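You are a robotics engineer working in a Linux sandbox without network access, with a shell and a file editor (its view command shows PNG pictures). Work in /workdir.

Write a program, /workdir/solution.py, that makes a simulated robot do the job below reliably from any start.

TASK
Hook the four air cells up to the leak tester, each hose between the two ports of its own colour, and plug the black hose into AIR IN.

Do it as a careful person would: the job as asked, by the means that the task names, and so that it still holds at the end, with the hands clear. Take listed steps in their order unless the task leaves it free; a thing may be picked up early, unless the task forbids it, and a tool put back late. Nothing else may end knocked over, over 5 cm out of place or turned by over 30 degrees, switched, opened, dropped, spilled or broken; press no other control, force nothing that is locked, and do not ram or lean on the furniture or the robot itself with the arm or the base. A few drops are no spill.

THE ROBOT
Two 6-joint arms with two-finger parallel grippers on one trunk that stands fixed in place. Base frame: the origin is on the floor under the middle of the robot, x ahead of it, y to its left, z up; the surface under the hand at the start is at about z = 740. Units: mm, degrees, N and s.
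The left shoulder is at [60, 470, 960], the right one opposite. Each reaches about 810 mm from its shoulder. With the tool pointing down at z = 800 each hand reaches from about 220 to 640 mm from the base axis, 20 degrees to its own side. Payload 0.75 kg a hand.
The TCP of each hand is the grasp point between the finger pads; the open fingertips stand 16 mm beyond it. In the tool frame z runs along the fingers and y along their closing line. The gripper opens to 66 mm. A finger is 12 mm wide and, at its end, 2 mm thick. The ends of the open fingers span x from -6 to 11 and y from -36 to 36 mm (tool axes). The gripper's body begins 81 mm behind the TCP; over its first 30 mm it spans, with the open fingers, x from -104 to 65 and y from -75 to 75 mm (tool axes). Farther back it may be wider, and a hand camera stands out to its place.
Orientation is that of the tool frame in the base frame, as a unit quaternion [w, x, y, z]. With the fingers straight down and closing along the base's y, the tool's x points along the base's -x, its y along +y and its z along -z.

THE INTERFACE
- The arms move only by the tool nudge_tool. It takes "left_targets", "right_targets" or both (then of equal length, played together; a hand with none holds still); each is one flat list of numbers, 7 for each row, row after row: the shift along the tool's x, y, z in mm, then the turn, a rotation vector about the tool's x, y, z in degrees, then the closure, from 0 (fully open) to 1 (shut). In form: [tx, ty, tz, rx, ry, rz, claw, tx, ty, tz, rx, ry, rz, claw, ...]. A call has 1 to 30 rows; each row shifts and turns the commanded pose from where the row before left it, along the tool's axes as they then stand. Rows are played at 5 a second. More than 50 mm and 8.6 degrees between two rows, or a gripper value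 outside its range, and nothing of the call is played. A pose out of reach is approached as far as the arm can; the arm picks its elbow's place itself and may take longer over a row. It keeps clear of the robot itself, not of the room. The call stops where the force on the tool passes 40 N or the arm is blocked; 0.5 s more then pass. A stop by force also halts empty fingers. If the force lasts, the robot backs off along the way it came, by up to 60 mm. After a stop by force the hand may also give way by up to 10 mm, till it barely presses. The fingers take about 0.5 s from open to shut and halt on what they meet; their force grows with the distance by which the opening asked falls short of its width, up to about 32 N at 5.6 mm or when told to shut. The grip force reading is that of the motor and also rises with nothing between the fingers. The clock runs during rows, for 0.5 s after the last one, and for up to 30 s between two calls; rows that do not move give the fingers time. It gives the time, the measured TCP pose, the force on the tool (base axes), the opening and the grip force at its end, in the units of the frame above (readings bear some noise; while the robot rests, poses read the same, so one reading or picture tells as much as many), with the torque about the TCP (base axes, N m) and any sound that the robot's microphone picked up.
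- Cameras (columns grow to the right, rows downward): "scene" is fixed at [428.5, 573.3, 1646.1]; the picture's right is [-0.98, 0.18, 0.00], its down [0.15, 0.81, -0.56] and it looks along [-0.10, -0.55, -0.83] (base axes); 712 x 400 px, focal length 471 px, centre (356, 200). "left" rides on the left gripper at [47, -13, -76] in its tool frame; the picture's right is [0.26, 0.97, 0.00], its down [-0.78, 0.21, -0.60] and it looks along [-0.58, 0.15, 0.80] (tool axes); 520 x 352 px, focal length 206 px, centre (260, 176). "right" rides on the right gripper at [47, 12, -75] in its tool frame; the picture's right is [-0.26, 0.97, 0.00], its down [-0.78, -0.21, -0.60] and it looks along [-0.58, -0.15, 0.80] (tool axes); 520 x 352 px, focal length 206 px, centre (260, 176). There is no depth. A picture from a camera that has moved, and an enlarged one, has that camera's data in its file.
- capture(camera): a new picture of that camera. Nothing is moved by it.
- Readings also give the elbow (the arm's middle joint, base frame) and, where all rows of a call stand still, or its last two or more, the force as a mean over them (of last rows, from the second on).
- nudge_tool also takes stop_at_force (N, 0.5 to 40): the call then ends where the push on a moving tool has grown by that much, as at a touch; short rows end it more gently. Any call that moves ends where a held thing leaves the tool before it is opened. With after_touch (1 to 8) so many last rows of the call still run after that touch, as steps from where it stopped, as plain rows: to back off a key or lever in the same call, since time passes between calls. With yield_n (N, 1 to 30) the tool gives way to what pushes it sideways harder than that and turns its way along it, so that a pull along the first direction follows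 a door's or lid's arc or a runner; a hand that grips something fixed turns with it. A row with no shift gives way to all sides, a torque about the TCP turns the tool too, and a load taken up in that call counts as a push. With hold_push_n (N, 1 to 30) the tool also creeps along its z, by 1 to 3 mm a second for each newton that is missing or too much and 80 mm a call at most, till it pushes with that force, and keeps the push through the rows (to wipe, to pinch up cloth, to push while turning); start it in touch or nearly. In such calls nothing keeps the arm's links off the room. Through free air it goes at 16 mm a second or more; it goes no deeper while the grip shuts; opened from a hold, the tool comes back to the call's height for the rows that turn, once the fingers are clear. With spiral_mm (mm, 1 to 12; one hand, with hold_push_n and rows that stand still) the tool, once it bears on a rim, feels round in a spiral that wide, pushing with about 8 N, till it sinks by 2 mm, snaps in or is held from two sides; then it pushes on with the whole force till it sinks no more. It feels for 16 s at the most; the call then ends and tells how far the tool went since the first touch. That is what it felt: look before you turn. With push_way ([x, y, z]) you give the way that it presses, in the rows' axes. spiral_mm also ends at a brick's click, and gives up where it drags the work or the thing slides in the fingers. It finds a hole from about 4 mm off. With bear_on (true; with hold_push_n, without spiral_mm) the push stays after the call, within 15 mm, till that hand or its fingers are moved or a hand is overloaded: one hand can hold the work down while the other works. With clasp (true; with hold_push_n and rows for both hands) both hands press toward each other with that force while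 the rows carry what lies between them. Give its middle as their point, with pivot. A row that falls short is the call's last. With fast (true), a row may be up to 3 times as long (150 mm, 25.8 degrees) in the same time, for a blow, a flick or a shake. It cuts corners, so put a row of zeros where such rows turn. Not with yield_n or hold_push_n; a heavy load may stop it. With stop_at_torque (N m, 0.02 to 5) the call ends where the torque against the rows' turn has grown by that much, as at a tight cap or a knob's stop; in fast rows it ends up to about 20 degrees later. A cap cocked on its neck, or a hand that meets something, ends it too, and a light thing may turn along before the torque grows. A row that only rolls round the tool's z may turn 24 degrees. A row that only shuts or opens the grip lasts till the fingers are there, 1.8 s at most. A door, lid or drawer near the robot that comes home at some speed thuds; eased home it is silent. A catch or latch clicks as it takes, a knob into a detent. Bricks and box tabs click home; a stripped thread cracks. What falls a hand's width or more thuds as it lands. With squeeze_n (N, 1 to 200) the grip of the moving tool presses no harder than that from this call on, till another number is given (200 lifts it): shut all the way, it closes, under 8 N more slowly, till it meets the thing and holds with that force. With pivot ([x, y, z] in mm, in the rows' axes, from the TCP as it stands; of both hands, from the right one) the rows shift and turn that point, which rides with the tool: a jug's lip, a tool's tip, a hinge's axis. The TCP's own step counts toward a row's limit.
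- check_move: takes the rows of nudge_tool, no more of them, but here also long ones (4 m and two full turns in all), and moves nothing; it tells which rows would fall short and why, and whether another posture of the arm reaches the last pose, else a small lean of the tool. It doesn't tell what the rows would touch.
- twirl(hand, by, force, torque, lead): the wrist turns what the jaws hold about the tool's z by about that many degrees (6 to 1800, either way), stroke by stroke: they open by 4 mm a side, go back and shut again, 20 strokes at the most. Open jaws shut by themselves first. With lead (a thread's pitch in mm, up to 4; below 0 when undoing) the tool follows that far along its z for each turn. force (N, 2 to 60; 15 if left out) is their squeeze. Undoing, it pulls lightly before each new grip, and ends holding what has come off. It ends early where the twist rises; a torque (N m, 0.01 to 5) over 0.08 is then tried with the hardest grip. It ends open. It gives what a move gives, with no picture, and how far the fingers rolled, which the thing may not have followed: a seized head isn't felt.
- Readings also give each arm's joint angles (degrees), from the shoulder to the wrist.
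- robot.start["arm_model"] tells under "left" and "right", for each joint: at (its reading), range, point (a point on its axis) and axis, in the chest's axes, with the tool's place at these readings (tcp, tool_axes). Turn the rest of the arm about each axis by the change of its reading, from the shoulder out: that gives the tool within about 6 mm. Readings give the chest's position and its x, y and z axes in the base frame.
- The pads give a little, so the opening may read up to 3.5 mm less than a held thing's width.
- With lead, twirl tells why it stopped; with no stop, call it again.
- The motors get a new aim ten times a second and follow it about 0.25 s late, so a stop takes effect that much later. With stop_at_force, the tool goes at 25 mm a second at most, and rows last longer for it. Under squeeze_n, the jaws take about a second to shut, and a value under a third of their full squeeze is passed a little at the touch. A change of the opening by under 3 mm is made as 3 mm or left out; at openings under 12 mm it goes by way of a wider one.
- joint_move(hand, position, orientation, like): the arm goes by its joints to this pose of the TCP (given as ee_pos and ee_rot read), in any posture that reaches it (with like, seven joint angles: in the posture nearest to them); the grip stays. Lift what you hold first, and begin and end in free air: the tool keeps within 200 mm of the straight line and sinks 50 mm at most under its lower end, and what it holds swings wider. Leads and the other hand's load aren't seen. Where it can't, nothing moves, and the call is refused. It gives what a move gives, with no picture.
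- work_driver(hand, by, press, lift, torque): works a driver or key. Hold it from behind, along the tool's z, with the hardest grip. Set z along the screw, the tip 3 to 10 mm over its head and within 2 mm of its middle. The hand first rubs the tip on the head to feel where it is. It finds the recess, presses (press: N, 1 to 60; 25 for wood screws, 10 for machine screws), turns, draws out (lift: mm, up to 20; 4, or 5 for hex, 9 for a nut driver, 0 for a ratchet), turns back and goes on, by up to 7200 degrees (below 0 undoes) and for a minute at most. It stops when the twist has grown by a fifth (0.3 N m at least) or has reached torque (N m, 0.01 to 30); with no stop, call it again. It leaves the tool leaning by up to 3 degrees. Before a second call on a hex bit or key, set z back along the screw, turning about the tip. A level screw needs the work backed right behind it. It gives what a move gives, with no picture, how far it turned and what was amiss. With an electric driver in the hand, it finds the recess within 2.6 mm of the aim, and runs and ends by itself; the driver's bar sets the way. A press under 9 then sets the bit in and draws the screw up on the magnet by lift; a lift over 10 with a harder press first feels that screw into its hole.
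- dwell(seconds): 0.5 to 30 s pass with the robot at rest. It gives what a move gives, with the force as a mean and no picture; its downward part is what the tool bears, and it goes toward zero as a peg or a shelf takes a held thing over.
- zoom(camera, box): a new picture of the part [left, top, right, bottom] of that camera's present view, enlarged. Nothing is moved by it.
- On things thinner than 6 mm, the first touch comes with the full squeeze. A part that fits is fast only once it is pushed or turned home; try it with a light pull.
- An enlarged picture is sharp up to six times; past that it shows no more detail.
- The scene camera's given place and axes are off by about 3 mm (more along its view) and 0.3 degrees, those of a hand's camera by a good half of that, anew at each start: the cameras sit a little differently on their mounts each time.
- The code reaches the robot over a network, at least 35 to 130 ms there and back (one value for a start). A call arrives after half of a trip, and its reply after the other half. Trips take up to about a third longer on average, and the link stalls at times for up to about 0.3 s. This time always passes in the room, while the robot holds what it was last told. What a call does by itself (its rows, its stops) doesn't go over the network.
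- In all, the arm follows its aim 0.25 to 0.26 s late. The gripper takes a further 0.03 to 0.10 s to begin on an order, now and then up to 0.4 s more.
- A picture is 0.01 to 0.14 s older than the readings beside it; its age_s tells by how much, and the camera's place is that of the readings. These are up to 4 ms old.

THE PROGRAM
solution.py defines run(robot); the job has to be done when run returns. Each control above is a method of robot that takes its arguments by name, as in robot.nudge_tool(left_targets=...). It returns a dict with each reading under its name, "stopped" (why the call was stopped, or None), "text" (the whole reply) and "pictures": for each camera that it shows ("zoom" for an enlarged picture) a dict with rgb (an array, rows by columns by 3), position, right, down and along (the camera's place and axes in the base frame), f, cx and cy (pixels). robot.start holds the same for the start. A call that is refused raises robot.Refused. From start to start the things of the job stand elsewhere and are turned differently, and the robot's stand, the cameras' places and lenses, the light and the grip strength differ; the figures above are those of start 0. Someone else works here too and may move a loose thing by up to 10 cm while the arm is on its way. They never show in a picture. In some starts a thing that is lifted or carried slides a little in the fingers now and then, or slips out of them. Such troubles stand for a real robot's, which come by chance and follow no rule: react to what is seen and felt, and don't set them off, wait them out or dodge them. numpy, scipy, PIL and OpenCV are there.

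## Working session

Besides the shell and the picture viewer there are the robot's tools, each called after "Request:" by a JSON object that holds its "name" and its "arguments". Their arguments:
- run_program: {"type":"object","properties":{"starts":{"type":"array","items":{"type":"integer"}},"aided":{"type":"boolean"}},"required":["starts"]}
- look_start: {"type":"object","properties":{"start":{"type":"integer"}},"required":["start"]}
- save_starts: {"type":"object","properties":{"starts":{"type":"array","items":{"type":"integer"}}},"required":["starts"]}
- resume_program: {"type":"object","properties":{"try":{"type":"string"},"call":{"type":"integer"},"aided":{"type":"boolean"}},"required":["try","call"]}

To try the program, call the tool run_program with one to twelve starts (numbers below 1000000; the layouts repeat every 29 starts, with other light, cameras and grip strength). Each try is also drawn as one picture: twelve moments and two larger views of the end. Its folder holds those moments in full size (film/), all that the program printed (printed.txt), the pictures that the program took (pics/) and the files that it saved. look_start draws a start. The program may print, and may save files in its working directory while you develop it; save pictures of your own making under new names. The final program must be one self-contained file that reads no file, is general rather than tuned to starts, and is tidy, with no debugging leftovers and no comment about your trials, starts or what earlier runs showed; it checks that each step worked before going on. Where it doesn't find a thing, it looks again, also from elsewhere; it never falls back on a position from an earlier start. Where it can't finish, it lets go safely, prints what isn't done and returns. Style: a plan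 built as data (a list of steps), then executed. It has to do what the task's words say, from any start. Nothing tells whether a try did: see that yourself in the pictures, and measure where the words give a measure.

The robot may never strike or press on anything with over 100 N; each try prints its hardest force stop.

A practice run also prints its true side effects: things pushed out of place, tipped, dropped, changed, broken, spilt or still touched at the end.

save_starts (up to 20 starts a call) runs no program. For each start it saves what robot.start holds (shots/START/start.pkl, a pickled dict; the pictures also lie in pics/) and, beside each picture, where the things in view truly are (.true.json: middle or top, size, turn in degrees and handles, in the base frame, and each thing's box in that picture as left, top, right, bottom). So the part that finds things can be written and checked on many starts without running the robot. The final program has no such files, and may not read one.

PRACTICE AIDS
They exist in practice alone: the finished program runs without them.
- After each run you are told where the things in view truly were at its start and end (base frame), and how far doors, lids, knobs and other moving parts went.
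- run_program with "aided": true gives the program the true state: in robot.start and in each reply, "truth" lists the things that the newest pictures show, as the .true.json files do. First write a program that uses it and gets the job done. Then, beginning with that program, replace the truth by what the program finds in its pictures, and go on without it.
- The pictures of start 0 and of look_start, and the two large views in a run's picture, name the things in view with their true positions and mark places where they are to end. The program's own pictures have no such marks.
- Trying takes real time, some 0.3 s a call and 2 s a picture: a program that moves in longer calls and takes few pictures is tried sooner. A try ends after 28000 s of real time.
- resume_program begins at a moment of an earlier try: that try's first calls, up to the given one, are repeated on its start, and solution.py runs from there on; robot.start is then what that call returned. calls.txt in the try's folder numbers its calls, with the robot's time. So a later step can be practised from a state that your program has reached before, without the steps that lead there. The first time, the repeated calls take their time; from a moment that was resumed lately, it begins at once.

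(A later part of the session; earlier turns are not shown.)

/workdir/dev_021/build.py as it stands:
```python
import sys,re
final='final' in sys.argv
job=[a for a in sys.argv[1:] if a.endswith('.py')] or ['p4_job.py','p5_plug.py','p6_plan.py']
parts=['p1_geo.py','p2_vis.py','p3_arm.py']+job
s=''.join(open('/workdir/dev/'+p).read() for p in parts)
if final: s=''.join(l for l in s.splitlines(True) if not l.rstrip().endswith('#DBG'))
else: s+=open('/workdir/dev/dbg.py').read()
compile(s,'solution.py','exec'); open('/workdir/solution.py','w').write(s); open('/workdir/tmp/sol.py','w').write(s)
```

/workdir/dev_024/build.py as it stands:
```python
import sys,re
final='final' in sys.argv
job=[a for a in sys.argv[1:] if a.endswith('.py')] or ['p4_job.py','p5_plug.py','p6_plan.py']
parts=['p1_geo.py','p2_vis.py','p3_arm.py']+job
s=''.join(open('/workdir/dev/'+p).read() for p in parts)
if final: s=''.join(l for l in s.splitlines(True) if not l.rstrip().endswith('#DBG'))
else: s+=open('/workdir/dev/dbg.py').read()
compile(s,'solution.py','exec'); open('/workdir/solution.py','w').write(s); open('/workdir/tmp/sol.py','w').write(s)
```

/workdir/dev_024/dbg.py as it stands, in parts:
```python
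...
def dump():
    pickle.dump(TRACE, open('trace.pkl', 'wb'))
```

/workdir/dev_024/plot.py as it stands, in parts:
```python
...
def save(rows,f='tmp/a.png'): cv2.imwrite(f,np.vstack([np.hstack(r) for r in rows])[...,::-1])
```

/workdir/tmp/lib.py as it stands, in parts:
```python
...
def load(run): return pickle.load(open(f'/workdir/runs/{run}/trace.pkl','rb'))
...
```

View /workdir/runs/026_start218/film.png

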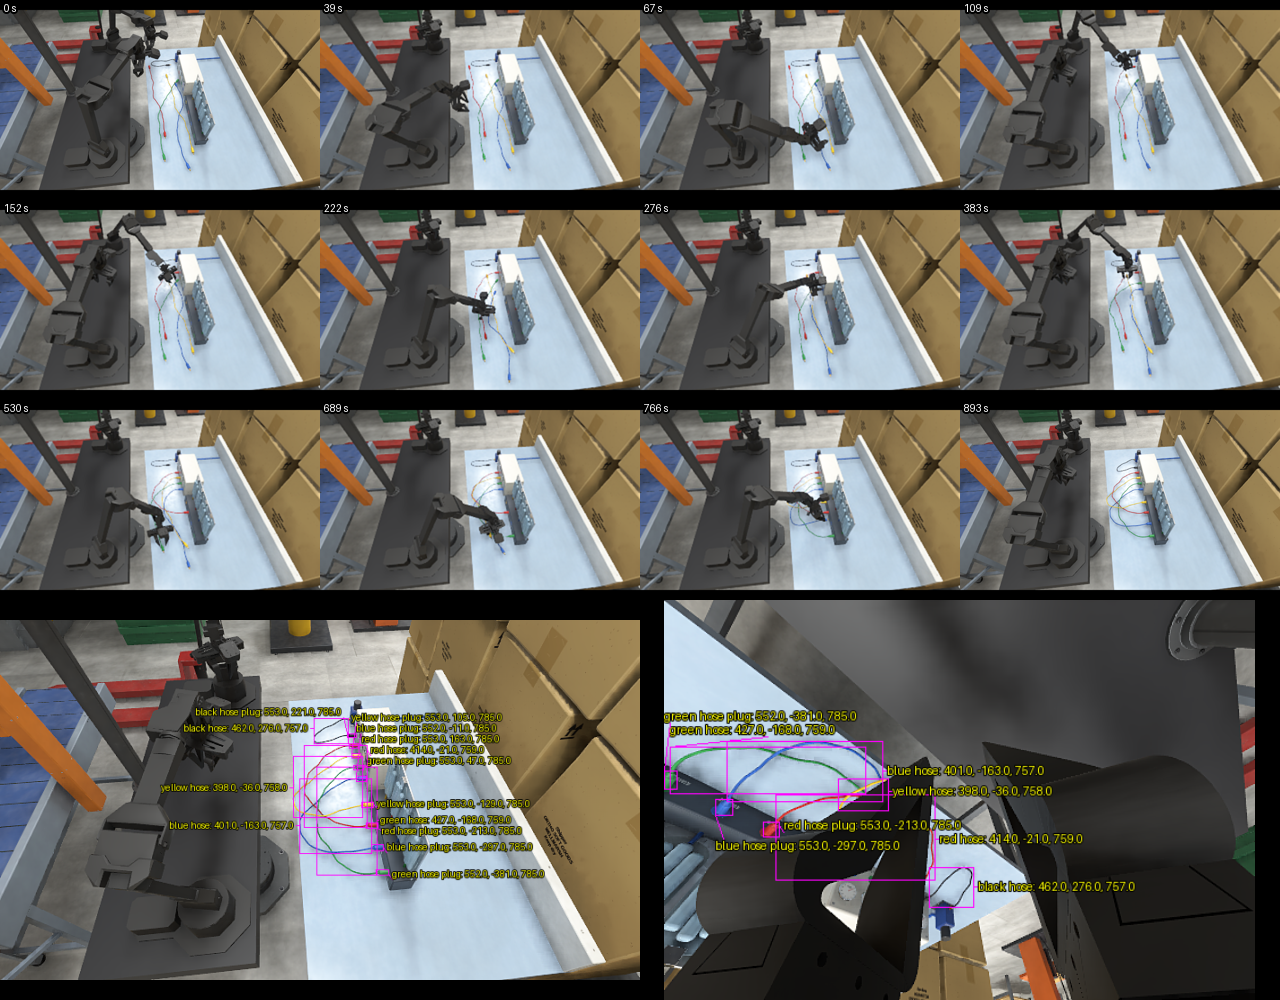

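Request:
{"name": "run_program", "arguments": {"starts": [224,225,226,227,230,231,232,205,207,208,211,213]}}

```text
start 224: the program ran to its end; ended at 632 s after 545 calls; force stops 2, the hardest at 40 N; side effects: none; picture: runs/027_start224/film.png
truly, at the start (base frame, mm): green hose middle [303.0, -182.0, 745.0]; green hose plug middle [241.0, 125.0, 748.0], turned 19.0 degrees; green hose plug middle [311.0, -499.0, 748.0], turned 2.0 degrees; red hose middle [302.0, -33.0, 747.0]; red hose plug middle [279.0, 284.0, 748.0], turned 6.0 degrees; red hose plug middle [296.0, -350.0, 748.0], turned 12.0 degrees; blue hose middle [374.0, -42.0, 744.0]; blue hose plug middle [328.0, 272.0, 748.0], turned -177.0 degrees; blue hose plug middle [425.0, -356.0, 748.0], turned -170.0 degrees; yellow hose middle [356.0, -63.0, 743.0]; yellow hose plug middle [397.0, 237.0, 748.0], turned 160.0 degrees; yellow hose plug middle [376.0, -358.0, 748.0], turned 28.0 degrees; black hose middle [347.0, 372.0, 746.0]; black hose plug middle [428.0, 349.0, 748.0], turned 61.0 degrees
truly, at the end (base frame, mm): green hose middle [330.0, -115.0, 758.0]; green hose plug middle [453.0, 97.0, 785.0], turned -87.0 degrees; green hose plug middle [453.0, -331.0, 785.0], turned -89.0 degrees; red hose middle [327.0, 29.0, 760.0]; red hose plug middle [453.0, 213.0, 785.0], turned -97.0 degrees; red hose plug middle [453.0, -163.0, 785.0], turned 99.0 degrees; blue hose middle [307.0, -83.0, 758.0]; blue hose plug middle [453.0, 39.0, 785.0], turned 86.0 degrees; blue hose plug middle [453.0, -247.0, 785.0], turned 86.0 degrees; yellow hose middle [318.0, -20.0, 757.0]; yellow hose plug middle [453.0, 155.0, 785.0], turned 87.0 degrees; yellow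 hose plug middle [453.0, -79.0, 784.0], turned 41.0 degrees; black hose middle [362.0, 329.0, 755.0]; black hose plug middle [454.0, 271.0, 785.0], turned 89.0 degrees

start 225: the program ran to its end; ended at 567 s after 503 calls; force stops 0; side effects: none; picture: runs/027_start225/film.png
truly, at the start (base frame, mm): green hose middle [310.0, -134.0, 743.0]; green hose plug middle [307.0, 184.0, 748.0], turned 3.0 degrees; green hose plug middle [309.0, -453.0, 748.0], turned -3.0 degrees; red hose middle [337.0, -24.0, 743.0]; red hose plug middle [328.0, 294.0, 748.0], turned 15.0 degrees; red hose plug middle [343.0, -342.0, 748.0], turned -7.0 degrees; blue hose middle [430.0, -140.0, 744.0]; blue hose plug middle [388.0, 173.0, 748.0], turned 6.0 degrees; blue hose plug middle [491.0, -450.0, 748.0], turned 8.0 degrees; yellow hose middle [472.0, -91.0, 744.0]; yellow hose plug middle [443.0, 221.0, 749.0], turned -62.0 degrees; yellow hose plug middle [437.0, -403.0, 749.0], turned 111.0 degrees; black hose middle [389.0, 378.0, 746.0]; black hose plug middle [462.0, 343.0, 748.0], turned 59.0 degrees
truly, at the end (base frame, mm): green hose middle [377.0, -115.0, 759.0]; green hose plug middle [503.0, 97.0, 785.0], turned -84.0 degrees; green hose plug middle [503.0, -331.0, 785.0], turned -89.0 degrees; red hose middle [365.0, 27.0, 759.0]; red hose plug middle [503.0, 213.0, 785.0], turned 88.0 degrees; red hose plug middle [503.0, -163.0, 785.0], turned -89.0 degrees; blue hose middle [354.0, -84.0, 757.0]; blue hose plug middle [503.0, 39.0, 785.0], turned -81.0 degrees; blue hose plug middle [503.0, -247.0, 785.0], turned -90.0 degrees; yellow hose middle [370.0, -19.0, 761.0]; yellow hose plug middle [503.0, 155.0, 785.0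], turned -95.0 degrees; yellow hose plug middle [503.0, -79.0, 785.0], turned 99.0 degrees; black hose middle [412.0, 327.0, 755.0]; black hose plug middle [503.0, 271.0, 785.0], turned 91.0 degrees

start 226: the program ran to its end; ended at 654 s after 558 calls; force stops 0; side effects: none; picture: runs/027_start226/film.png
truly, at the start (base frame, mm): green hose middle [339.0, -30.0, 743.0]; green hose plug middle [339.0, 289.0, 748.0], turned 3.0 degrees; green hose plug middle [335.0, -348.0, 748.0], turned -4.0 degrees; red hose middle [457.0, -157.0, 744.0]; red hose plug middle [387.0, 154.0, 748.0], turned -165.0 degrees; red hose plug middle [509.0, -471.0, 748.0], turned -170.0 degrees; blue hose middle [431.0, -41.0, 743.0]; blue hose plug middle [432.0, 272.0, 748.0], turned 155.0 degrees; blue hose plug middle [445.0, -356.0, 748.0], turned 4.0 degrees; yellow hose middle [523.0, -39.0, 743.0]; yellow hose plug middle [530.0, 280.0, 748.0], turned 2.0 degrees; yellow hose plug middle [512.0, -357.0, 748.0], turned -6.0 degrees; black hose middle [424.0, 391.0, 746.0]; black hose plug middle [468.0, 345.0, 748.0], turned 69.0 degrees
truly, at the end (base frame, mm): green hose middle [430.0, -114.0, 757.0]; green hose plug middle [552.0, 97.0, 785.0], turned 81.0 degrees; green hose plug middle [553.0, -331.0, 785.0], turned -92.0 degrees; red hose middle [416.0, 13.0, 761.0]; red hose plug middle [553.0, 213.0, 785.0], turned 88.0 degrees; red hose plug middle [553.0, -163.0, 785.0], turned -91.0 degrees; blue hose middle [411.0, -67.0, 757.0]; blue hose plug middle [553.0, 39.0, 785.0], turned -87.0 degrees; blue hose plug middle [552.0, -247.0, 785.0], turned -88.0 degrees; yellow hose middle [395.0, 35.0, 757.0]; yellow hose plug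 middle [553.0, 155.0, 785.0], turned -84.0 degrees; yellow hose plug middle [553.0, -79.0, 785.0], turned 92.0 degrees; black hose middle [461.0, 330.0, 760.0]; black hose plug middle [553.0, 271.0, 785.0], turned 88.0 degrees

start 227: the program ran to its end; ended at 613 s after 523 calls; force stops 2, the hardest at 40 N; side effects: none; picture: runs/027_start227/film.png
truly, at the start (base frame, mm): green hose middle [377.0, -247.0, 744.0]; green hose plug middle [451.0, 63.0, 748.0], turned -35.0 degrees; green hose plug middle [328.0, -561.0, 748.0], turned -5.0 degrees; red hose middle [357.0, -144.0, 743.0]; red hose plug middle [416.0, 150.0, 748.0], turned -174.0 degrees; red hose plug middle [287.0, -444.0, 748.0], turned 4.0 degrees; blue hose middle [311.0, -90.0, 745.0]; blue hose plug middle [298.0, 219.0, 748.0], turned 170.0 degrees; blue hose plug middle [426.0, -369.0, 748.0], turned -169.0 degrees; yellow hose middle [366.0, -81.0, 744.0]; yellow hose plug middle [351.0, 234.0, 748.0], turned -9.0 degrees; yellow hose plug middle [389.0, -393.0, 748.0], turned -9.0 degrees; black hose middle [332.0, 348.0, 746.0]; black hose plug middle [392.0, 307.0, 748.0], turned 59.0 degrees
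truly, at the end (base frame, mm): green hose middle [329.0, -168.0, 757.0]; green hose plug middle [453.0, 47.0, 785.0], turned 89.0 degrees; green hose plug middle [453.0, -381.0, 785.0], turned -89.0 degrees; red hose middle [316.0, -37.0, 758.0]; red hose plug middle [453.0, 163.0, 785.0], turned 89.0 degrees; red hose plug middle [453.0, -213.0, 785.0], turned -88.0 degrees; blue hose middle [312.0, -114.0, 760.0]; blue hose plug middle [453.0, -11.0, 785.0], turned -84.0 degrees; blue hose plug middle [453.0, -297.0, 785.0], turned -90.0 degrees; yellow hose middle [306.0, -40.0, 759.0]; yellow hose plug middle [453.0, 105.0, 785.0], turned -83.0 degrees; yellow hose plug middle [453.0, -129.0, 785.0], turned -94.0 degrees; black hose middle [362.0, 277.0, 755.0]; black hose plug middle [453.0, 221.0, 784.0], turned 85.0 degrees

start 230: the program ran to its end; ended at 797 s after 656 calls; force stops 1, the hardest at 40 N; side effects: none; picture: runs/027_start230/film.png
truly, at the start (base frame, mm): green hose middle [309.0, -115.0, 743.0]; green hose plug middle [310.0, 204.0, 748.0], turned 2.0 degrees; green hose plug middle [304.0, -433.0, 748.0], turned -4.0 degrees; red hose middle [355.0, -69.0, 743.0]; red hose plug middle [366.0, 249.0, 748.0], turned 11.0 degrees; red hose plug middle [341.0, -388.0, 748.0], turned -11.0 degrees; blue hose middle [375.0, -156.0, 743.0]; blue hose plug middle [374.0, 162.0, 748.0], turned 1.0 degrees; blue hose plug middle [370.0, -475.0, 748.0], turned -2.0 degrees; yellow hose middle [490.0, -158.0, 743.0]; yellow hose plug middle [481.0, 161.0, 748.0], turned 8.0 degrees; yellow hose plug middle [514.0, -474.0, 748.0], turned 12.0 degrees; black hose middle [374.0, 348.0, 746.0]; black hose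 plug middle [418.0, 305.0, 748.0], turned 69.0 degrees
truly, at the end (base frame, mm): green hose middle [380.0, -160.0, 758.0]; green hose plug middle [503.0, 47.0, 785.0], turned -77.0 degrees; green hose plug middle [503.0, -381.0, 785.0], turned -90.0 degrees; red hose middle [374.0, -29.0, 763.0]; red hose plug middle [503.0, 163.0, 785.0], turned 90.0 degrees; red hose plug middle [503.0, -213.0, 785.0], turned -91.0 degrees; blue hose middle [360.0, -129.0, 759.0]; blue hose plug middle [503.0, -11.0, 785.0], turned -85.0 degrees; blue hose plug middle [502.0, -297.0, 785.0], turned -90.0 degrees; yellow hose middle [363.0, -42.0, 758.0]; yellow hose plug middle [503.0, 105.0, 785.0], turned -74.0 degrees; yellow hose plug middle [503.0, -129.0, 785.0], turned 96.0 degrees; black hose middle [411.0, 280.0, 759.0]; black hose plug middle [503.0, 221.0, 785.0], turned 89.0 degrees

start 231: the program ran to its end; ended at 730 s after 607 calls; force stops 1, the hardest at 40 N; side effects: none; picture: runs/027_start231/film.png
truly, at the start (base frame, mm): green hose middle [296.0, -158.0, 743.0]; green hose plug middle [297.0, 161.0, 748.0], turned 2.0 degrees; green hose plug middle [290.0, -476.0, 748.0], turned -4.0 degrees; red hose middle [463.0, -195.0, 743.0]; red hose plug middle [472.0, 123.0, 748.0], turned 12.0 degrees; red hose plug middle [451.0, -513.0, 748.0], turned -10.0 degrees; blue hose middle [370.0, -147.0, 743.0]; blue hose plug middle [360.0, 171.0, 748.0], turned 3.0 degrees; blue hose plug middle [376.0, -465.0, 748.0], turned 0.0 degrees; yellow hose middle [418.0, -75.0, 743.0]; yellow hose plug middle [390.0, 242.0, 748.0], turned 7.0 degrees; yellow hose plug middle [443.0, -393.0, 748.0], turned 1.0 degrees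; black hose middle [383.0, 324.0, 746.0]; black hose plug middle [443.0, 257.0, 748.0], turned -76.0 degrees
truly, at the end (base frame, mm): green hose middle [383.0, -155.0, 758.0]; green hose plug middle [502.0, 47.0, 785.0], turned 86.0 degrees; green hose plug middle [503.0, -381.0, 785.0], turned -89.0 degrees; red hose middle [366.0, -26.0, 756.0]; red hose plug middle [504.0, 163.0, 785.0], turned 89.0 degrees; red hose plug middle [503.0, -213.0, 785.0], turned -89.0 degrees; blue hose middle [372.0, -107.0, 763.0]; blue hose plug middle [503.0, -11.0, 785.0], turned -88.0 degrees; blue hose plug middle [502.0, -297.0, 784.0], turned -34.0 degrees; yellow hose middle [347.0, -27.0, 757.0]; yellow hose plug middle [503.0, 105.0, 785.0], turned 17.0 degrees; yellow hose plug middle [502.0, -129.0, 785.0], turned -109.0 degrees; black hose middle [410.0, 283.0, 757.0]; black hose plug middle [503.0, 221.0, 785.0], turned 90.0 degrees

start 232: the program ran to its end; ended at 692 s after 555 calls; force stops 0; side effects: none; picture: runs/027_start232/film.png
truly, at the start (base frame, mm): green hose middle [238.0, -223.0, 743.0]; green hose plug middle [226.0, 95.0, 748.0], turned 5.0 degrees; green hose plug middle [246.0, -542.0, 748.0], turned -2.0 degrees; red hose middle [301.0, -154.0, 743.0]; red hose plug middle [306.0, 165.0, 748.0], turned 12.0 degrees; red hose plug middle [292.0, -472.0, 748.0], turned -10.0 degrees; blue hose middle [449.0, -280.0, 743.0]; blue hose plug middle [433.0, 38.0, 748.0], turned 4.0 degrees; blue hose plug middle [459.0, -598.0, 748.0], turned 1.0 degrees; yellow hose middle [379.0, -149.0, 743.0]; yellow hose plug middle [362.0, 169.0, 748.0], turned 6.0 degrees; yellow hose plug middle [392.0, -467.0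, 748.0], turned -1.0 degrees; black hose middle [332.0, 302.0, 746.0]; black hose plug middle [390.0, 267.0, 748.0], turned 64.0 degrees
truly, at the end (base frame, mm): green hose middle [326.0, -217.0, 758.0]; green hose plug middle [453.0, -3.0, 785.0], turned -83.0 degrees; green hose plug middle [453.0, -431.0, 785.0], turned -85.0 degrees; red hose middle [314.0, -73.0, 759.0]; red hose plug middle [453.0, 113.0, 785.0], turned -82.0 degrees; red hose plug middle [453.0, -263.0, 785.0], turned -86.0 degrees; blue hose middle [313.0, -245.0, 759.0]; blue hose plug middle [452.0, -61.0, 785.0], turned -90.0 degrees; blue hose plug middle [452.0, -347.0, 785.0], turned 90.0 degrees; yellow hose middle [303.0, -96.0, 758.0]; yellow hose plug middle [453.0, 55.0, 785.0], turned -76.0 degrees; yellow hose plug middle [453.0, -179.0, 785.0], turned -87.0 degrees; black hose middle [361.0, 227.0, 757.0]; black hose plug middle [453.0, 171.0, 785.0], turned 92.0 degrees

start 205: the program ran to its end; ended at 639 s after 543 calls; force stops 0; side effects: none; picture: runs/027_start205/film.png
truly, at the start (base frame, mm): green hose middle [372.0, -295.0, 743.0]; green hose plug middle [425.0, 15.0, 748.0], turned 16.0 degrees; green hose plug middle [309.0, -604.0, 748.0], turned -24.0 degrees; red hose middle [283.0, -109.0, 743.0]; red hose plug middle [277.0, 209.0, 748.0], turned 11.0 degrees; red hose plug middle [286.0, -427.0, 748.0], turned -7.0 degrees; blue hose middle [309.0, -147.0, 744.0]; blue hose plug middle [311.0, 168.0, 748.0], turned 3.0 degrees; blue hose plug middle [212.0, -433.0, 748.0], turned -38.0 degrees; yellow hose middle [390.0, -174.0, 744.0]; yellow hose plug middle [357.0, 143.0, 748.0], turned -179.0 degrees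; yellow hose plug middle [423.0, -489.0, 748.0], turned 179.0 degrees; black hose middle [341.0, 283.0, 746.0]; black hose plug middle [415.0, 264.0, 748.0], turned 67.0 degrees
truly, at the end (base frame, mm): green hose middle [331.0, -226.0, 754.0]; green hose plug middle [453.0, -3.0, 785.0], turned 83.0 degrees; green hose plug middle [453.0, -431.0, 784.0], turned -85.0 degrees; red hose middle [314.0, -74.0, 759.0]; red hose plug middle [453.0, 113.0, 785.0], turned 81.0 degrees; red hose plug middle [453.0, -263.0, 785.0], turned -87.0 degrees; blue hose middle [299.0, -203.0, 758.0]; blue hose plug middle [453.0, -61.0, 785.0], turned -89.0 degrees; blue hose plug middle [453.0, -347.0, 785.0], turned -81.0 degrees; yellow hose middle [294.0, -70.0, 758.0]; yellow hose plug middle [453.0, 55.0, 785.0], turned -81.0 degrees; yellow hose plug middle [453.0, -179.0, 784.0], turned 82.0 degrees; black hose middle [362.0, 227.0, 755.0]; black hose plug middle [453.0, 171.0, 785.0], turned 85.0 degrees

start 207: the program ran to its end; ended at 733 s after 612 calls; force stops 0; side effects: none; picture: runs/027_start207/film.png
truly, at the start (base frame, mm): green hose middle [305.0, -255.0, 743.0]; green hose plug middle [319.0, 63.0, 748.0], turned 1.0 degrees; green hose plug middle [288.0, -573.0, 748.0], turned -7.0 degrees; red hose middle [268.0, -176.0, 743.0]; red hose plug middle [256.0, 143.0, 748.0], turned 15.0 degrees; red hose plug middle [276.0, -494.0, 748.0], turned -7.0 degrees; blue hose middle [342.0, -181.0, 743.0]; blue hose plug middle [343.0, 137.0, 748.0], turned 0.0 degrees; blue hose plug middle [335.0, -500.0, 748.0], turned -2.0 degrees; yellow hose middle [452.0, -213.0, 743.0]; yellow hose plug middle [449.0, 106.0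, 748.0], turned 3.0 degrees; yellow hose plug middle [450.0, -531.0, 748.0], turned -4.0 degrees; black hose middle [325.0, 294.0, 746.0]; black hose plug middle [370.0, 237.0, 748.0], turned 55.0 degrees
truly, at the end (base frame, mm): green hose middle [328.0, -210.0, 758.0]; green hose plug middle [453.0, -3.0, 785.0], turned 87.0 degrees; green hose plug middle [452.0, -431.0, 785.0], turned 88.0 degrees; red hose middle [319.0, -97.0, 760.0]; red hose plug middle [453.0, 113.0, 785.0], turned -81.0 degrees; red hose plug middle [453.0, -263.0, 785.0], turned -88.0 degrees; blue hose middle [307.0, -171.0, 760.0]; blue hose plug middle [453.0, -61.0, 785.0], turned -90.0 degrees; blue hose plug middle [453.0, -347.0, 785.0], turned 79.0 degrees; yellow hose middle [317.0, -112.0, 764.0]; yellow hose plug middle [453.0, 55.0, 785.0], turned 78.0 degrees; yellow hose plug middle [453.0, -179.0, 785.0], turned -89.0 degrees; black hose middle [361.0, 229.0, 759.0]; black hose plug middle [453.0, 171.0, 785.0], turned 93.0 degrees

start 208: the program ran to its end; ended at 709 s after 592 calls; force stops 0; side effects: none; picture: runs/027_start208/film.png
truly, at the start (base frame, mm): green hose middle [352.0, -225.0, 743.0]; green hose plug middle [367.0, 93.0, 748.0], turned 0.0 degrees; green hose plug middle [332.0, -543.0, 748.0], turned -7.0 degrees; red hose middle [279.0, -150.0, 743.0]; red hose plug middle [265.0, 168.0, 748.0], turned 15.0 degrees; red hose plug middle [289.0, -469.0, 748.0], turned -6.0 degrees; blue hose middle [324.0, -128.0, 743.0]; blue hose plug middle [315.0, 191.0, 748.0], turned 3.0 degrees; blue hose plug middle [328.0, -446.0, 748.0], turned 0.0 degrees; yellow hose middle [425.0, -134.0, 743.0]; yellow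 hose plug middle [419.0, 184.0, 748.0], turned 4.0 degrees; yellow hose plug middle [427.0, -453.0, 748.0], turned -3.0 degrees; black hose middle [335.0, 347.0, 746.0]; black hose plug middle [399.0, 306.0, 748.0], turned 54.0 degrees
truly, at the end (base frame, mm): green hose middle [361.0, -138.0, 765.0]; green hose plug middle [452.0, 47.0, 785.0], turned 90.0 degrees; green hose plug middle [453.0, -380.0, 785.0], turned -92.0 degrees; red hose middle [314.0, -23.0, 758.0]; red hose plug middle [453.0, 163.0, 785.0], turned 87.0 degrees; red hose plug middle [453.0, -213.0, 784.0], turned -84.0 degrees; blue hose middle [345.0, -133.0, 761.0]; blue hose plug middle [453.0, -11.0, 785.0], turned -88.0 degrees; blue hose plug middle [453.0, -297.0, 785.0], turned -90.0 degrees; yellow hose middle [342.0, -71.0, 760.0]; yellow hose plug middle [453.0, 105.0, 785.0], turned -84.0 degrees; yellow hose plug middle [453.0, -130.0, 785.0], turned 93.0 degrees; black hose middle [362.0, 278.0, 755.0]; black hose plug middle [453.0, 221.0, 784.0], turned 79.0 degrees

start 211: the program ran to its end; ended at 627 s after 575 calls; force stops 2, the hardest at 43 N; side effects: none; picture: runs/027_start211/film.png
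truly, at the start (base frame, mm): green hose middle [290.0, -98.0, 743.0]; green hose plug middle [280.0, 220.0, 748.0], turned 4.0 degrees; green hose plug middle [296.0, -417.0, 748.0], turned -2.0 degrees; red hose middle [329.0, -19.0, 743.0]; red hose plug middle [302.0, 299.0, 748.0], turned 18.0 degrees; red hose plug middle [352.0, -336.0, 748.0], turned -4.0 degrees; blue hose middle [416.0, -159.0, 744.0]; blue hose plug middle [392.0, 156.0, 748.0], turned -1.0 degrees; blue hose plug middle [458.0, -472.0, 748.0], turned 2.0 degrees; yellow hose middle [436.0, -70.0, 743.0]; yellow hose plug middle [461.0, 248.0, 748.0], turned -3.0 degrees; yellow hose plug middle [406.0, -387.0, 748.0], turned -1.0 degrees; black hose middle [395.0, 359.0, 746.0]; black hose plug middle [476.0, 307.0, 748.0], turned 48.0 degrees
truly, at the end (base frame, mm): green hose middle [378.0, -116.0, 757.0]; green hose plug middle [503.0, 97.0, 785.0], turned -79.0 degrees; green hose plug middle [503.0, -331.0, 785.0], turned -88.0 degrees; red hose middle [365.0, 26.0, 758.0]; red hose plug middle [503.0, 213.0, 785.0], turned 88.0 degrees; red hose plug middle [503.0, -163.0, 785.0], turned -89.0 degrees; blue hose middle [361.0, -72.0, 757.0]; blue hose plug middle [503.0, 39.0, 785.0], turned -86.0 degrees; blue hose plug middle [503.0, -247.0, 785.0], turned 88.0 degrees; yellow hose middle [349.0, 16.0, 758.0]; yellow hose plug middle [503.0, 155.0, 785.0], turned 84.0 degrees; yellow hose plug middle [503.0, -79.0, 784.0], turned -72.0 degrees; black hose middle [412.0, 327.0, 755.0]; black hose plug middle [503.0, 271.0, 785.0], turned 91.0 degrees

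start 213: the program ran to its end; ended at 1630 s after 1131 calls; force stops 2, the hardest at 40 N; side effects: none; picture: runs/027_start213/film.png
truly, at the start (base frame, mm): green hose middle [246.0, -113.0, 743.0]; green hose plug middle [253.0, 205.0, 748.0], turned 1.0 degrees; green hose plug middle [234.0, -432.0, 748.0], turned -5.0 degrees; red hose middle [403.0, -205.0, 744.0]; red hose plug middle [418.0, 112.0, 748.0], turned -180.0 degrees; red hose plug middle [387.0, -522.0, 748.0], turned 177.0 degrees; blue hose middle [377.0, -205.0, 744.0]; blue hose plug middle [323.0, 109.0, 748.0], turned 10.0 degrees; blue hose plug middle [427.0, -520.0, 748.0], turned 8.0 degrees; yellow hose middle [387.0, -122.0, 745.0]; yellow hose plug middle [401.0, 195.0, 748.0], turned -5.0 degrees; yellow hose plug middle [371.0, -438.0, 748.0], turned 9.0 degrees; black hose middle [328.0, 331.0, 746.0]; black hose plug middle [384.0, 286.0, 748.0], turned 66.0 degrees
truly, at the end (base frame, mm): green hose middle [329.0, -169.0, 757.0]; green hose plug middle [453.0, 47.0, 785.0], turned -85.0 degrees; green hose plug middle [453.0, -381.0, 784.0], turned -86.0 degrees; red hose middle [315.0, -20.0, 756.0]; red hose plug middle [453.0, 163.0, 785.0], turned 89.0 degrees; red hose plug middle [453.0, -213.0, 785.0], turned -82.0 degrees; blue hose middle [311.0, -169.0, 757.0]; blue hose plug middle [453.0, -11.0, 785.0], turned -88.0 degrees; blue hose plug middle [453.0, -297.0, 785.0], turned -91.0 degrees; yellow hose middle [302.0, -37.0, 755.0]; yellow hose plug middle [453.0, 105.0, 785.0], turned 57.0 degrees; yellow hose plug middle [453.0, -130.0, 785.0], turned -85.0 degrees; black hose middle [361.0, 279.0, 759.0]; black hose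 plug middle [453.0, 221.0, 785.0], turned 93.0 degrees
```

View /workdir/runs/027_start213/film.png

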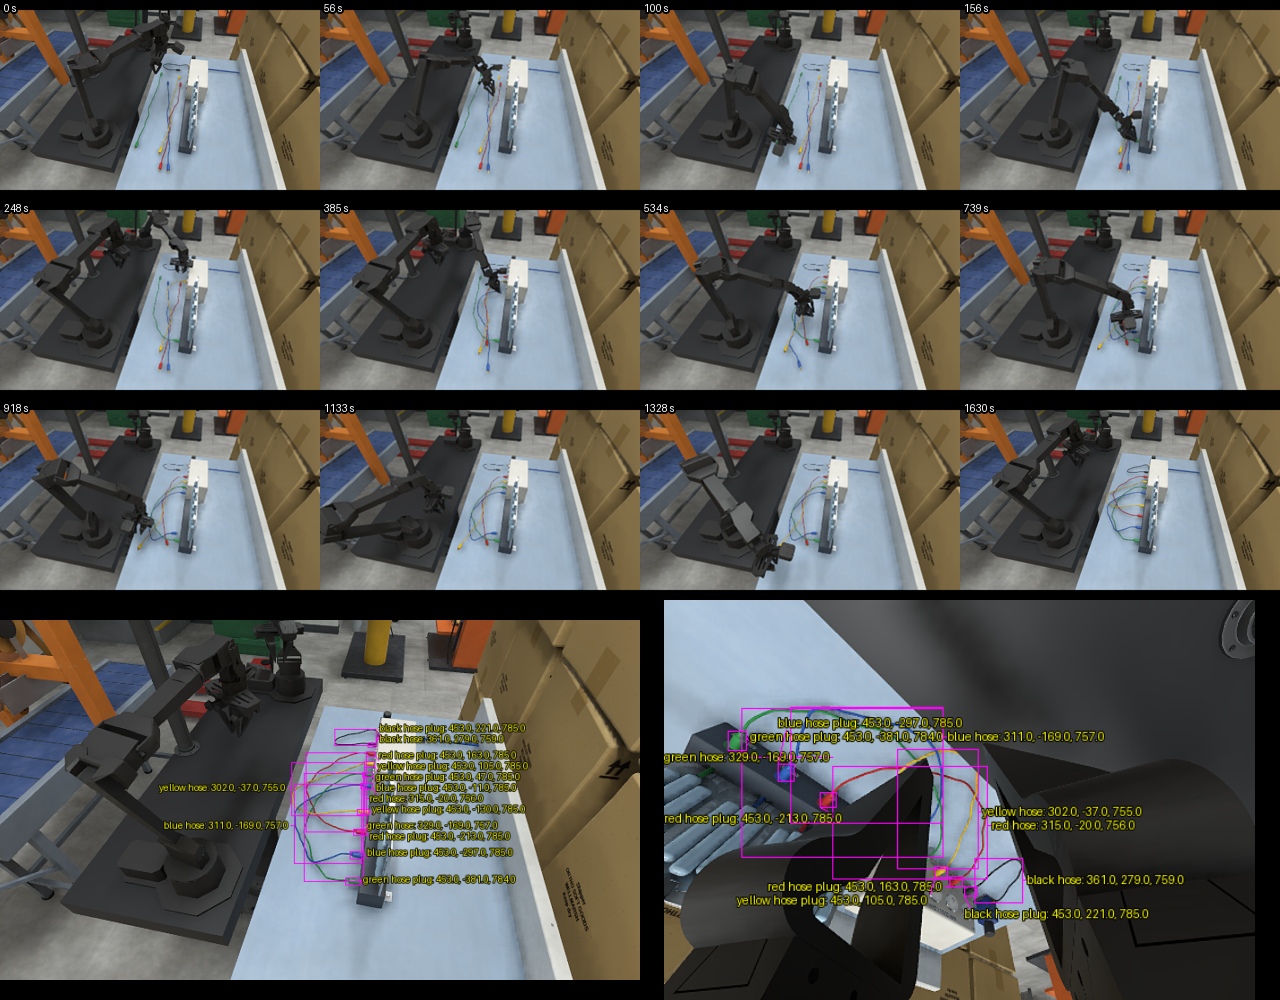

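```bash
cd /workdir; wc -c runs/027_start*/printed.txt | tail -13; cat runs/027_start213/printed.txt; ls runs/027_start213/pics/*.png | wc -l; python3 - <<'E'
import json,glob,os,numpy as np
t={}
for l in open('/workdir/runs/027_start213/calls.txt'):
    p=l.split()
    try: t[int(p[0])]=(float(p[1]),p[3])
    except Exception: print(l[:100])
print([ (k,v[0]) for k,v in t.items() if v[1]=='joint_move'])
fs=sorted(glob.glob('/workdir/runs/027_start213/pics/*.json'),key=lambda f:int(os.path.basename(f).split('_')[0]))
print(open(fs[20]).read()[:500])
E
```

```text
0 runs/027_start205/printed.txt
0 runs/027_start207/printed.txt
0 runs/027_start208/printed.txt
0 runs/027_start211/printed.txt
0 runs/027_start213/printed.txt
0 runs/027_start224/printed.txt
0 runs/027_start225/printed.txt
0 runs/027_start226/printed.txt
0 runs/027_start227/printed.txt
0 runs/027_start230/printed.txt
0 runs/027_start231/printed.txt
0 runs/027_start232/printed.txt
0 total
276
[(1, 1.4), (2, 2.8), (306, 396.8), (309, 400.1), (880, 1318.8)]
{"position": [276.1, 59.7, 942.5], "right": [-0.1906, 0.9226, -0.3354], "down": [0.1202, 0.361, 0.9248], "along": [0.9743, 0.136, -0.1798], "f": 584.0, "cx": 240.1, "cy": 499.6, "age_s": 0.1}
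```

```bash
cd /workdir; python3 - <<'E'
import json,glob,os,numpy as np
from PIL import Image, ImageDraw
d='/workdir/runs/027_start213/'
calls=[l.split() for l in open(d+'calls.txt')]
pc=[(int(p[0]),float(p[1])) for p in calls if p[3] in('zoom','capture')]
fs=sorted([f for f in glob.glob(d+'pics/*.png') if not os.path.basename(f).startswith('000')],key=lambda f:int(os.path.basename(f).split('_')[0]))
print(len(pc),len(fs))
rows=[]
for (c,t),f in zip(pc,fs):
    j=json.load(open(f[:-4]+'.json')) if os.path.exists(f[:-4]+'.json') else {}
    rows.append((c,t,f,j))
sel=[r for r in rows if 540<r[1]<1480]
s=''
for c,t,f,j in sel:
    p=j.get('position',[0,0,0])
    s+='%d/%.0f:%s(%s) '%(c,t,os.path.basename(f)[:4].strip('_'),'S' if p[2]>1300 or p[2]==0 else 'f%d'%j['f'])
print(s)
import pickle; pickle.dump(rows,open('/workdir/tmp/rows213.pkl','wb'))
E
```

```text
273 273
421/543:465(S) 424/549:468(f694) 427/553:471(f457) 435/563:480(f876) 437/565:482(f770) 444/572:489(f906) 446/574:491(f746) 453/580:498(f852) 455/582:500(f746) 462/590:507(f905) 464/591:509(f746) 475/621:521(f992) 478/624:524(f1097) 480/629:527(S) 483/633:530(f804) 486/639:533(f464) 490/647:537(S) 493/655:540(f668) 496/658:543(f572) 500/667:548(S) 503/674:551(f683) 506/678:554(f521) 510/687:558(S) 513/694:561(f699) 516/697:564(f591) 528/714:577(S) 531/721:580(f668) 534/724:583(f486) 538/732:587(S) 541/739:591(f699) 544/742:594(f473) 548/751:598(S) 551/757:601(f699) 554/760:604(f552) 556/767:606(S) 559/772:609(f524) 563/778:613(S) 566/782:617(f862) 569/787:620(f458) 573/796:624(S) 576/801:627(f842) 579/806:630(f486) 582/808:633(f451) 585/810:636(f442) 589/819:640(S) 592/824:644(f813) 594/827:646(S) 597/832:649(f532) 601/839:653(S) 604/847:656(f676) 606/853:658(S) 609/861:661(f672) 612/869:665(S) 615/876:668(f672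) 618/882:671(f455) 621/886:674(f461) 624/890:677(f467) 627/893:680(f464) 630/897:683(f455) 633/900:686(f447) 636/906:689(f640) 640/912:693(S) 643/919:697(f672) 645/926:699(S) 648/934:702(f746) 653/943:707(S) 656/950:710(f694) 659/955:713(f455) 662/959:716(f458) 665/963:719(f463) 668/966:722(f461) 671/970:726(f451) 674/974:729(f447) 677/980:732(f516) 681/986:736(S) 684/992:739(f676) 686/998:741(S) 689/1003:744(f506) 693/1009:748(S) 696/1016:751(f703) 699/1021:755(f457) 702/1026:758(f461) 705/1029:761(f464) 708/1032:764(f464) 711/1036:767(f451) 714/1040:770(f451) 717/1046:773(f513) 721/1052:777(S) 724/1057:780(f914) 727/1062:783(f459) 730/1067:786(f461) 733/1070:789(f469) 736/1074:792(f463) 739/1077:796(f449) 742/1081:799(f449) 745/1086:802(f486) 748/1091:805(S) 751/1096:808(f914) 753/1099:810(S) 757/1108:814(f635) 761/1118:818(S) 764/1123:821(f894) 767/1129:824(f461) 770/1133:828(f464) 773/1137:831(f469) 776/1140:834(f464) 779/1144:837(f451) 782/1147:840(f452) 785/1154:843(f509) 789/1160:847(S) 792/1167:850(f689) 795/1173:853(f461) 798/1177:856(f464) 801/1181:859(f467) 804/1184:862(f459) 807/1188:865(f452) 810/1192:868(f449) 813/1197:872(f633) 817/1203:876(S) 820/1210:879(f694) 822/1217:881(S) 825/1224:884(f703) 829/1233:888(S) 832/1240:891(f683) 835/1246:894(f461) 838/1250:897(f463) 841/1254:900(f469) 844/1257:903(f463) 847/1261:907(f451) 850/1264:910(f447) 853/1270:913(f664) 857/1276:917(S) 860/1282:920(f703) 862/1288:922(S) 865/1293:925(f509) 869/1299:929(S) 872/1306:932(f703) 875/1311:935(f461) 878/1315:938(f467) 883/1322:943(f428) 886/1325:946(f421) 889/1329:950(f428) 892/1335:953(f519) 904/1351:965(S) 907/1357:968(f668) 910/1360:971(f428) 918/1370:979(f990) 920/1372:981(f780) 942/1392:1003(f952) 945/1394:1006(f952) 948/1396:1009(f952) 951/1398:1013(f1138) 953/1403:1015(S)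 956/1411:1018(f689) 958/1417:1020(S) 961/1424:1023(f557) 972/1442:1034(S) 975/1449:1037(f689) 978/1452:1040(f433) 987/1464:1049(f928) 989/1466:1051(f753) 
```

```bash
cd /workdir; python3 - <<'E'
import pickle,os
from PIL import Image, ImageDraw
rows=pickle.load(open('tmp/rows213.pkl','rb'))
def sheet(ids,out):
    sel=[r for i in ids for r in rows if os.path.basename(r[2]).startswith('%d_'%i)]
    W=Image.new('RGB',(4*390,((len(sel)+3)//4)*264))
    for i,(c,t,f,j) in enumerate(sel):
        im=Image.open(f).convert('RGB').resize((390,264)); ImageDraw.Draw(im).text((3,3),'%s t=%.0f'%(os.path.basename(f),t),fill=(255,0,255))
        W.paste(im,((i%4)*390,(i//4)*264))
    W.save(out)
sheet([527,530,533,540,543,551,554,561,564,580,583,591,594,604,609,617,620,627,649,656],'tmp/s213a.jpg')
E
```

```text
(no output)
```

View /workdir/tmp/s213a.jpg

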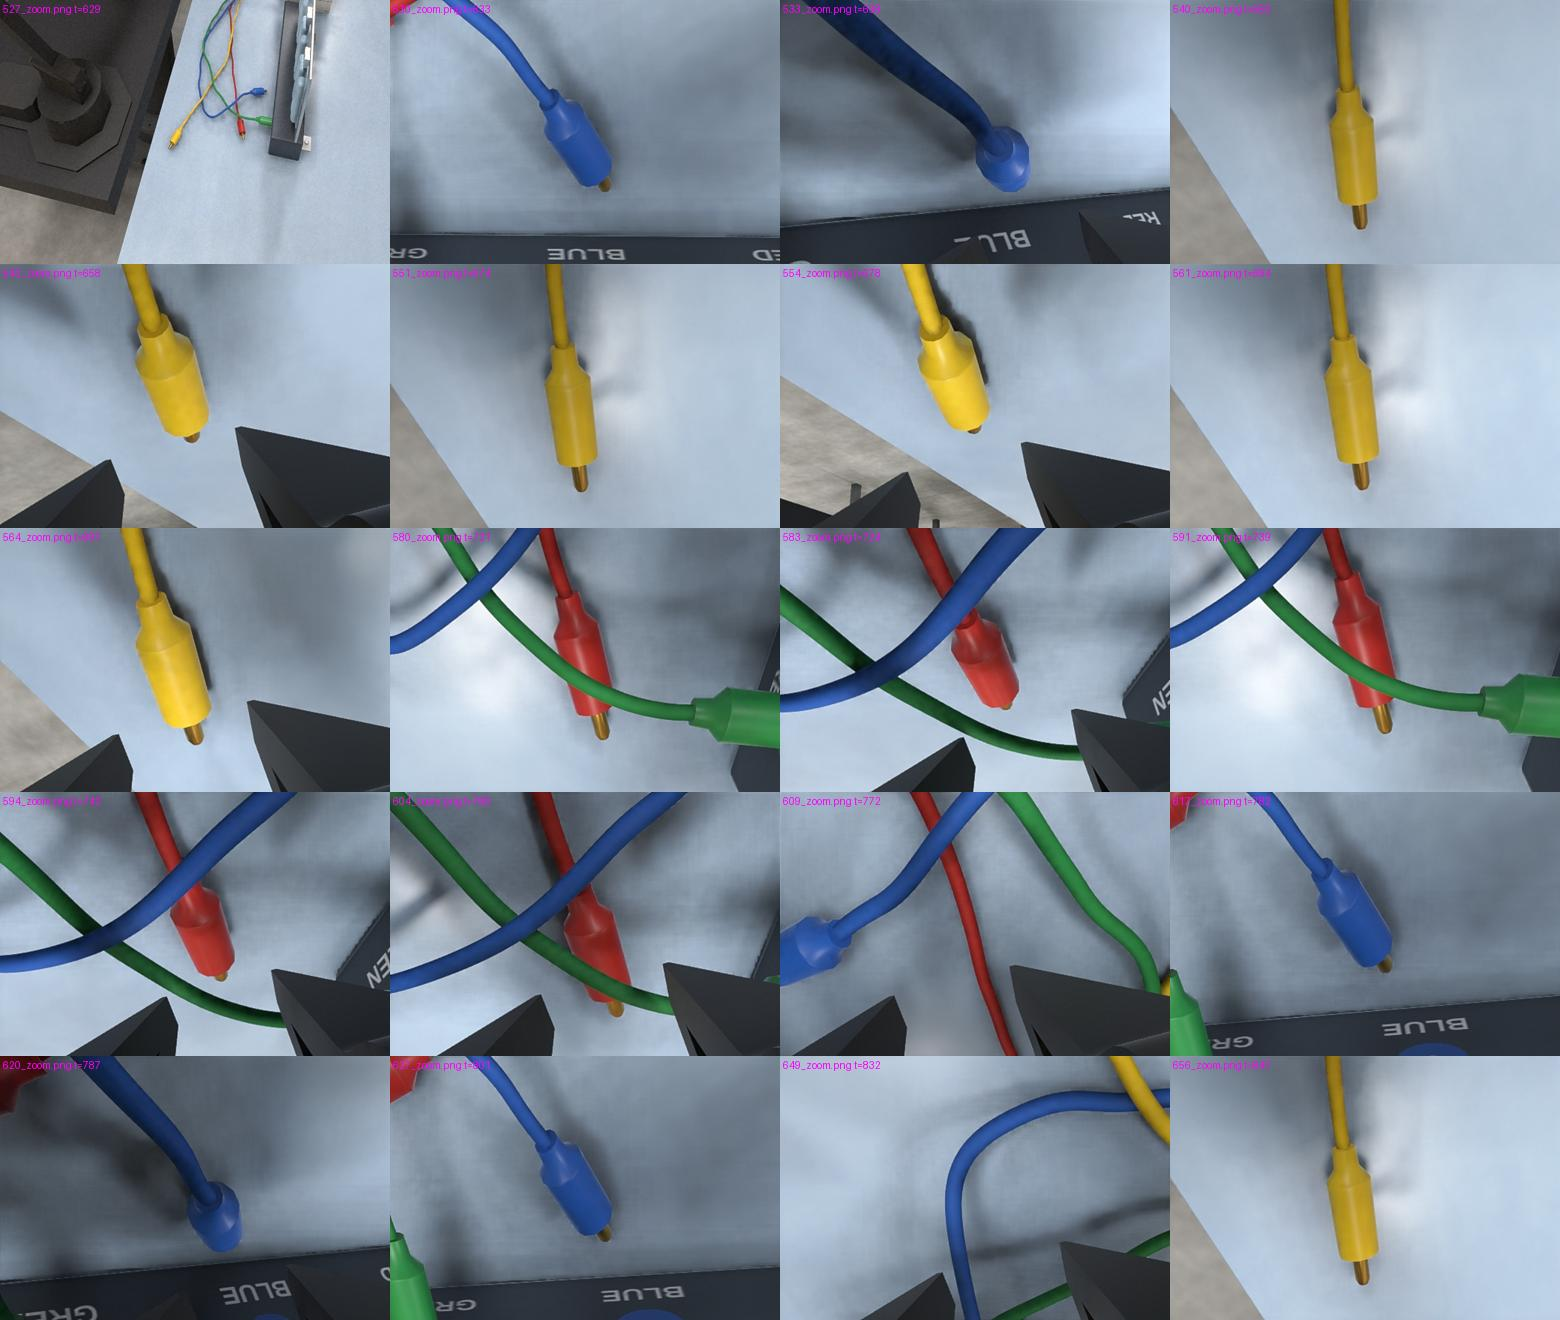

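```bash
cd /workdir; cp solution.py final_027.py; cp -r dev dev_027; python3 dev/build.py; grep -n "DBG" dev/p3_arm.py | cut -c1-220; cat dev/dbg.py | cut -c1-200
```

```text
145:            trace("send", self.side, len(rows) // 7, self.aim, self.q, self.reply)  #DBG
147:                dbg("STOP", self.reply["stopped"], [t for t in self.reply["text"].splitlines() if "reach" in t], self.tool().p)  #DBG
154:        dbg("resynced", self.tool().p, self.aim - self.q, self.force)  #DBG
191:            dbg("ASTRAY", self.tool().p, self.tool(place).p)  #DBG

import pickle, time
TRACE = []
np.set_printoptions(suppress=True, linewidth=200, precision=2)
def trace(*a):
    TRACE.append(tuple(x.copy() if isinstance(x, np.ndarray) else ({k: v for k, v in x.items() if k != 'pictures'} if isinstance(x, dict) else x) for x in a))
LOGF = []
def dbg(*a):
    if not LOGF: LOGF.append(open('dbg.txt', 'w'))
    print(*[('%.2f' % x if isinstance(x, (float, np.floating)) else x) for x in a], file=LOGF[0], flush=True)
NPIC = [0]
def keep(tag, view, colour=None, plugs=(), marks=(), **more):
    NPIC[0] += 1
    im = view.rgb.astype(np.uint8).copy()
    for plug in plugs:
        if plug is None: continue
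        pts, _ = plug_outline(view, plug)
        for p in view.project(plug.apply(np.vstack([pts, PLUG_TIP * X]))): cv2.circle(im, tuple(int(round(np.clip(a, -9e3, 9e3))) for a in p), 1, (255, 0, 255), -1)
    for m in marks: cv2.circle(im, tuple(int(round(np.clip(a, -9e3, 9e3))) for a in view.project(m)), 1, (0, 255, 255), -1)
    cv2.imwrite('v%03d_%s.jpg' % (NPIC[0], tag), im[..., ::-1])
    pk = lambda q: None if q is None else (q.p, q.R)
    TRACE.append(('view', NPIC[0], tag, dict(rgb=view.rgb.astype(np.uint8), f=view.f, centre=view.centre, pose=pk(view.pose), tool=pk(view.tool), joints=view.joints, colour=colour, plugs=[pk(q) for q 
    dbg('  pic', NPIC[0], tag)
def dump():
    pickle.dump(TRACE, open('trace.pkl', 'wb'))
```

Request:
{"name": "run_program", "arguments": {"starts": [213]}}

```text
start 213: the program ran to its end; ended at 886 s after 698 calls; force stops 2, the hardest at 48 N; side effects: none; picture: runs/028_start213/film.png
truly, at the start (base frame, mm): green hose middle [246.0, -113.0, 743.0]; green hose plug middle [253.0, 205.0, 748.0], turned 1.0 degrees; green hose plug middle [234.0, -432.0, 748.0], turned -5.0 degrees; red hose middle [403.0, -205.0, 744.0]; red hose plug middle [418.0, 112.0, 748.0], turned -180.0 degrees; red hose plug middle [387.0, -522.0, 748.0], turned 177.0 degrees; blue hose middle [377.0, -205.0, 744.0]; blue hose plug middle [323.0, 109.0, 748.0], turned 10.0 degrees; blue hose plug middle [427.0, -520.0, 748.0], turned 8.0 degrees; yellow hose middle [387.0, -122.0, 745.0]; yellow hose plug middle [401.0, 195.0, 748.0], turned -5.0 degrees; yellow hose plug middle [371.0, -438.0, 748.0], turned 9.0 degrees; black hose middle [328.0, 331.0, 746.0]; black hose plug middle [384.0, 286.0,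 748.0], turned 66.0 degrees
truly, at the end (base frame, mm): green hose middle [326.0, -162.0, 760.0]; green hose plug middle [453.0, 47.0, 785.0], turned -86.0 degrees; green hose plug middle [453.0, -381.0, 785.0], turned -88.0 degrees; red hose middle [313.0, -30.0, 760.0]; red hose plug middle [453.0, 163.0, 785.0], turned 85.0 degrees; red hose plug middle [453.0, -213.0, 785.0], turned 90.0 degrees; blue hose middle [306.0, -164.0, 757.0]; blue hose plug middle [453.0, -11.0, 785.0], turned -88.0 degrees; blue hose plug middle [452.0, -297.0, 785.0], turned 69.0 degrees; yellow hose middle [309.0, -40.0, 759.0]; yellow hose plug middle [453.0, 105.0, 785.0], turned -72.0 degrees; yellow hose plug middle [453.0, -129.0, 785.0], turned 88.0 degrees; black hose middle [361.0, 279.0, 758.0]; black hose plug middle [453.0, 221.0, 785.0], turned 90.0 degrees
time 885.5
```

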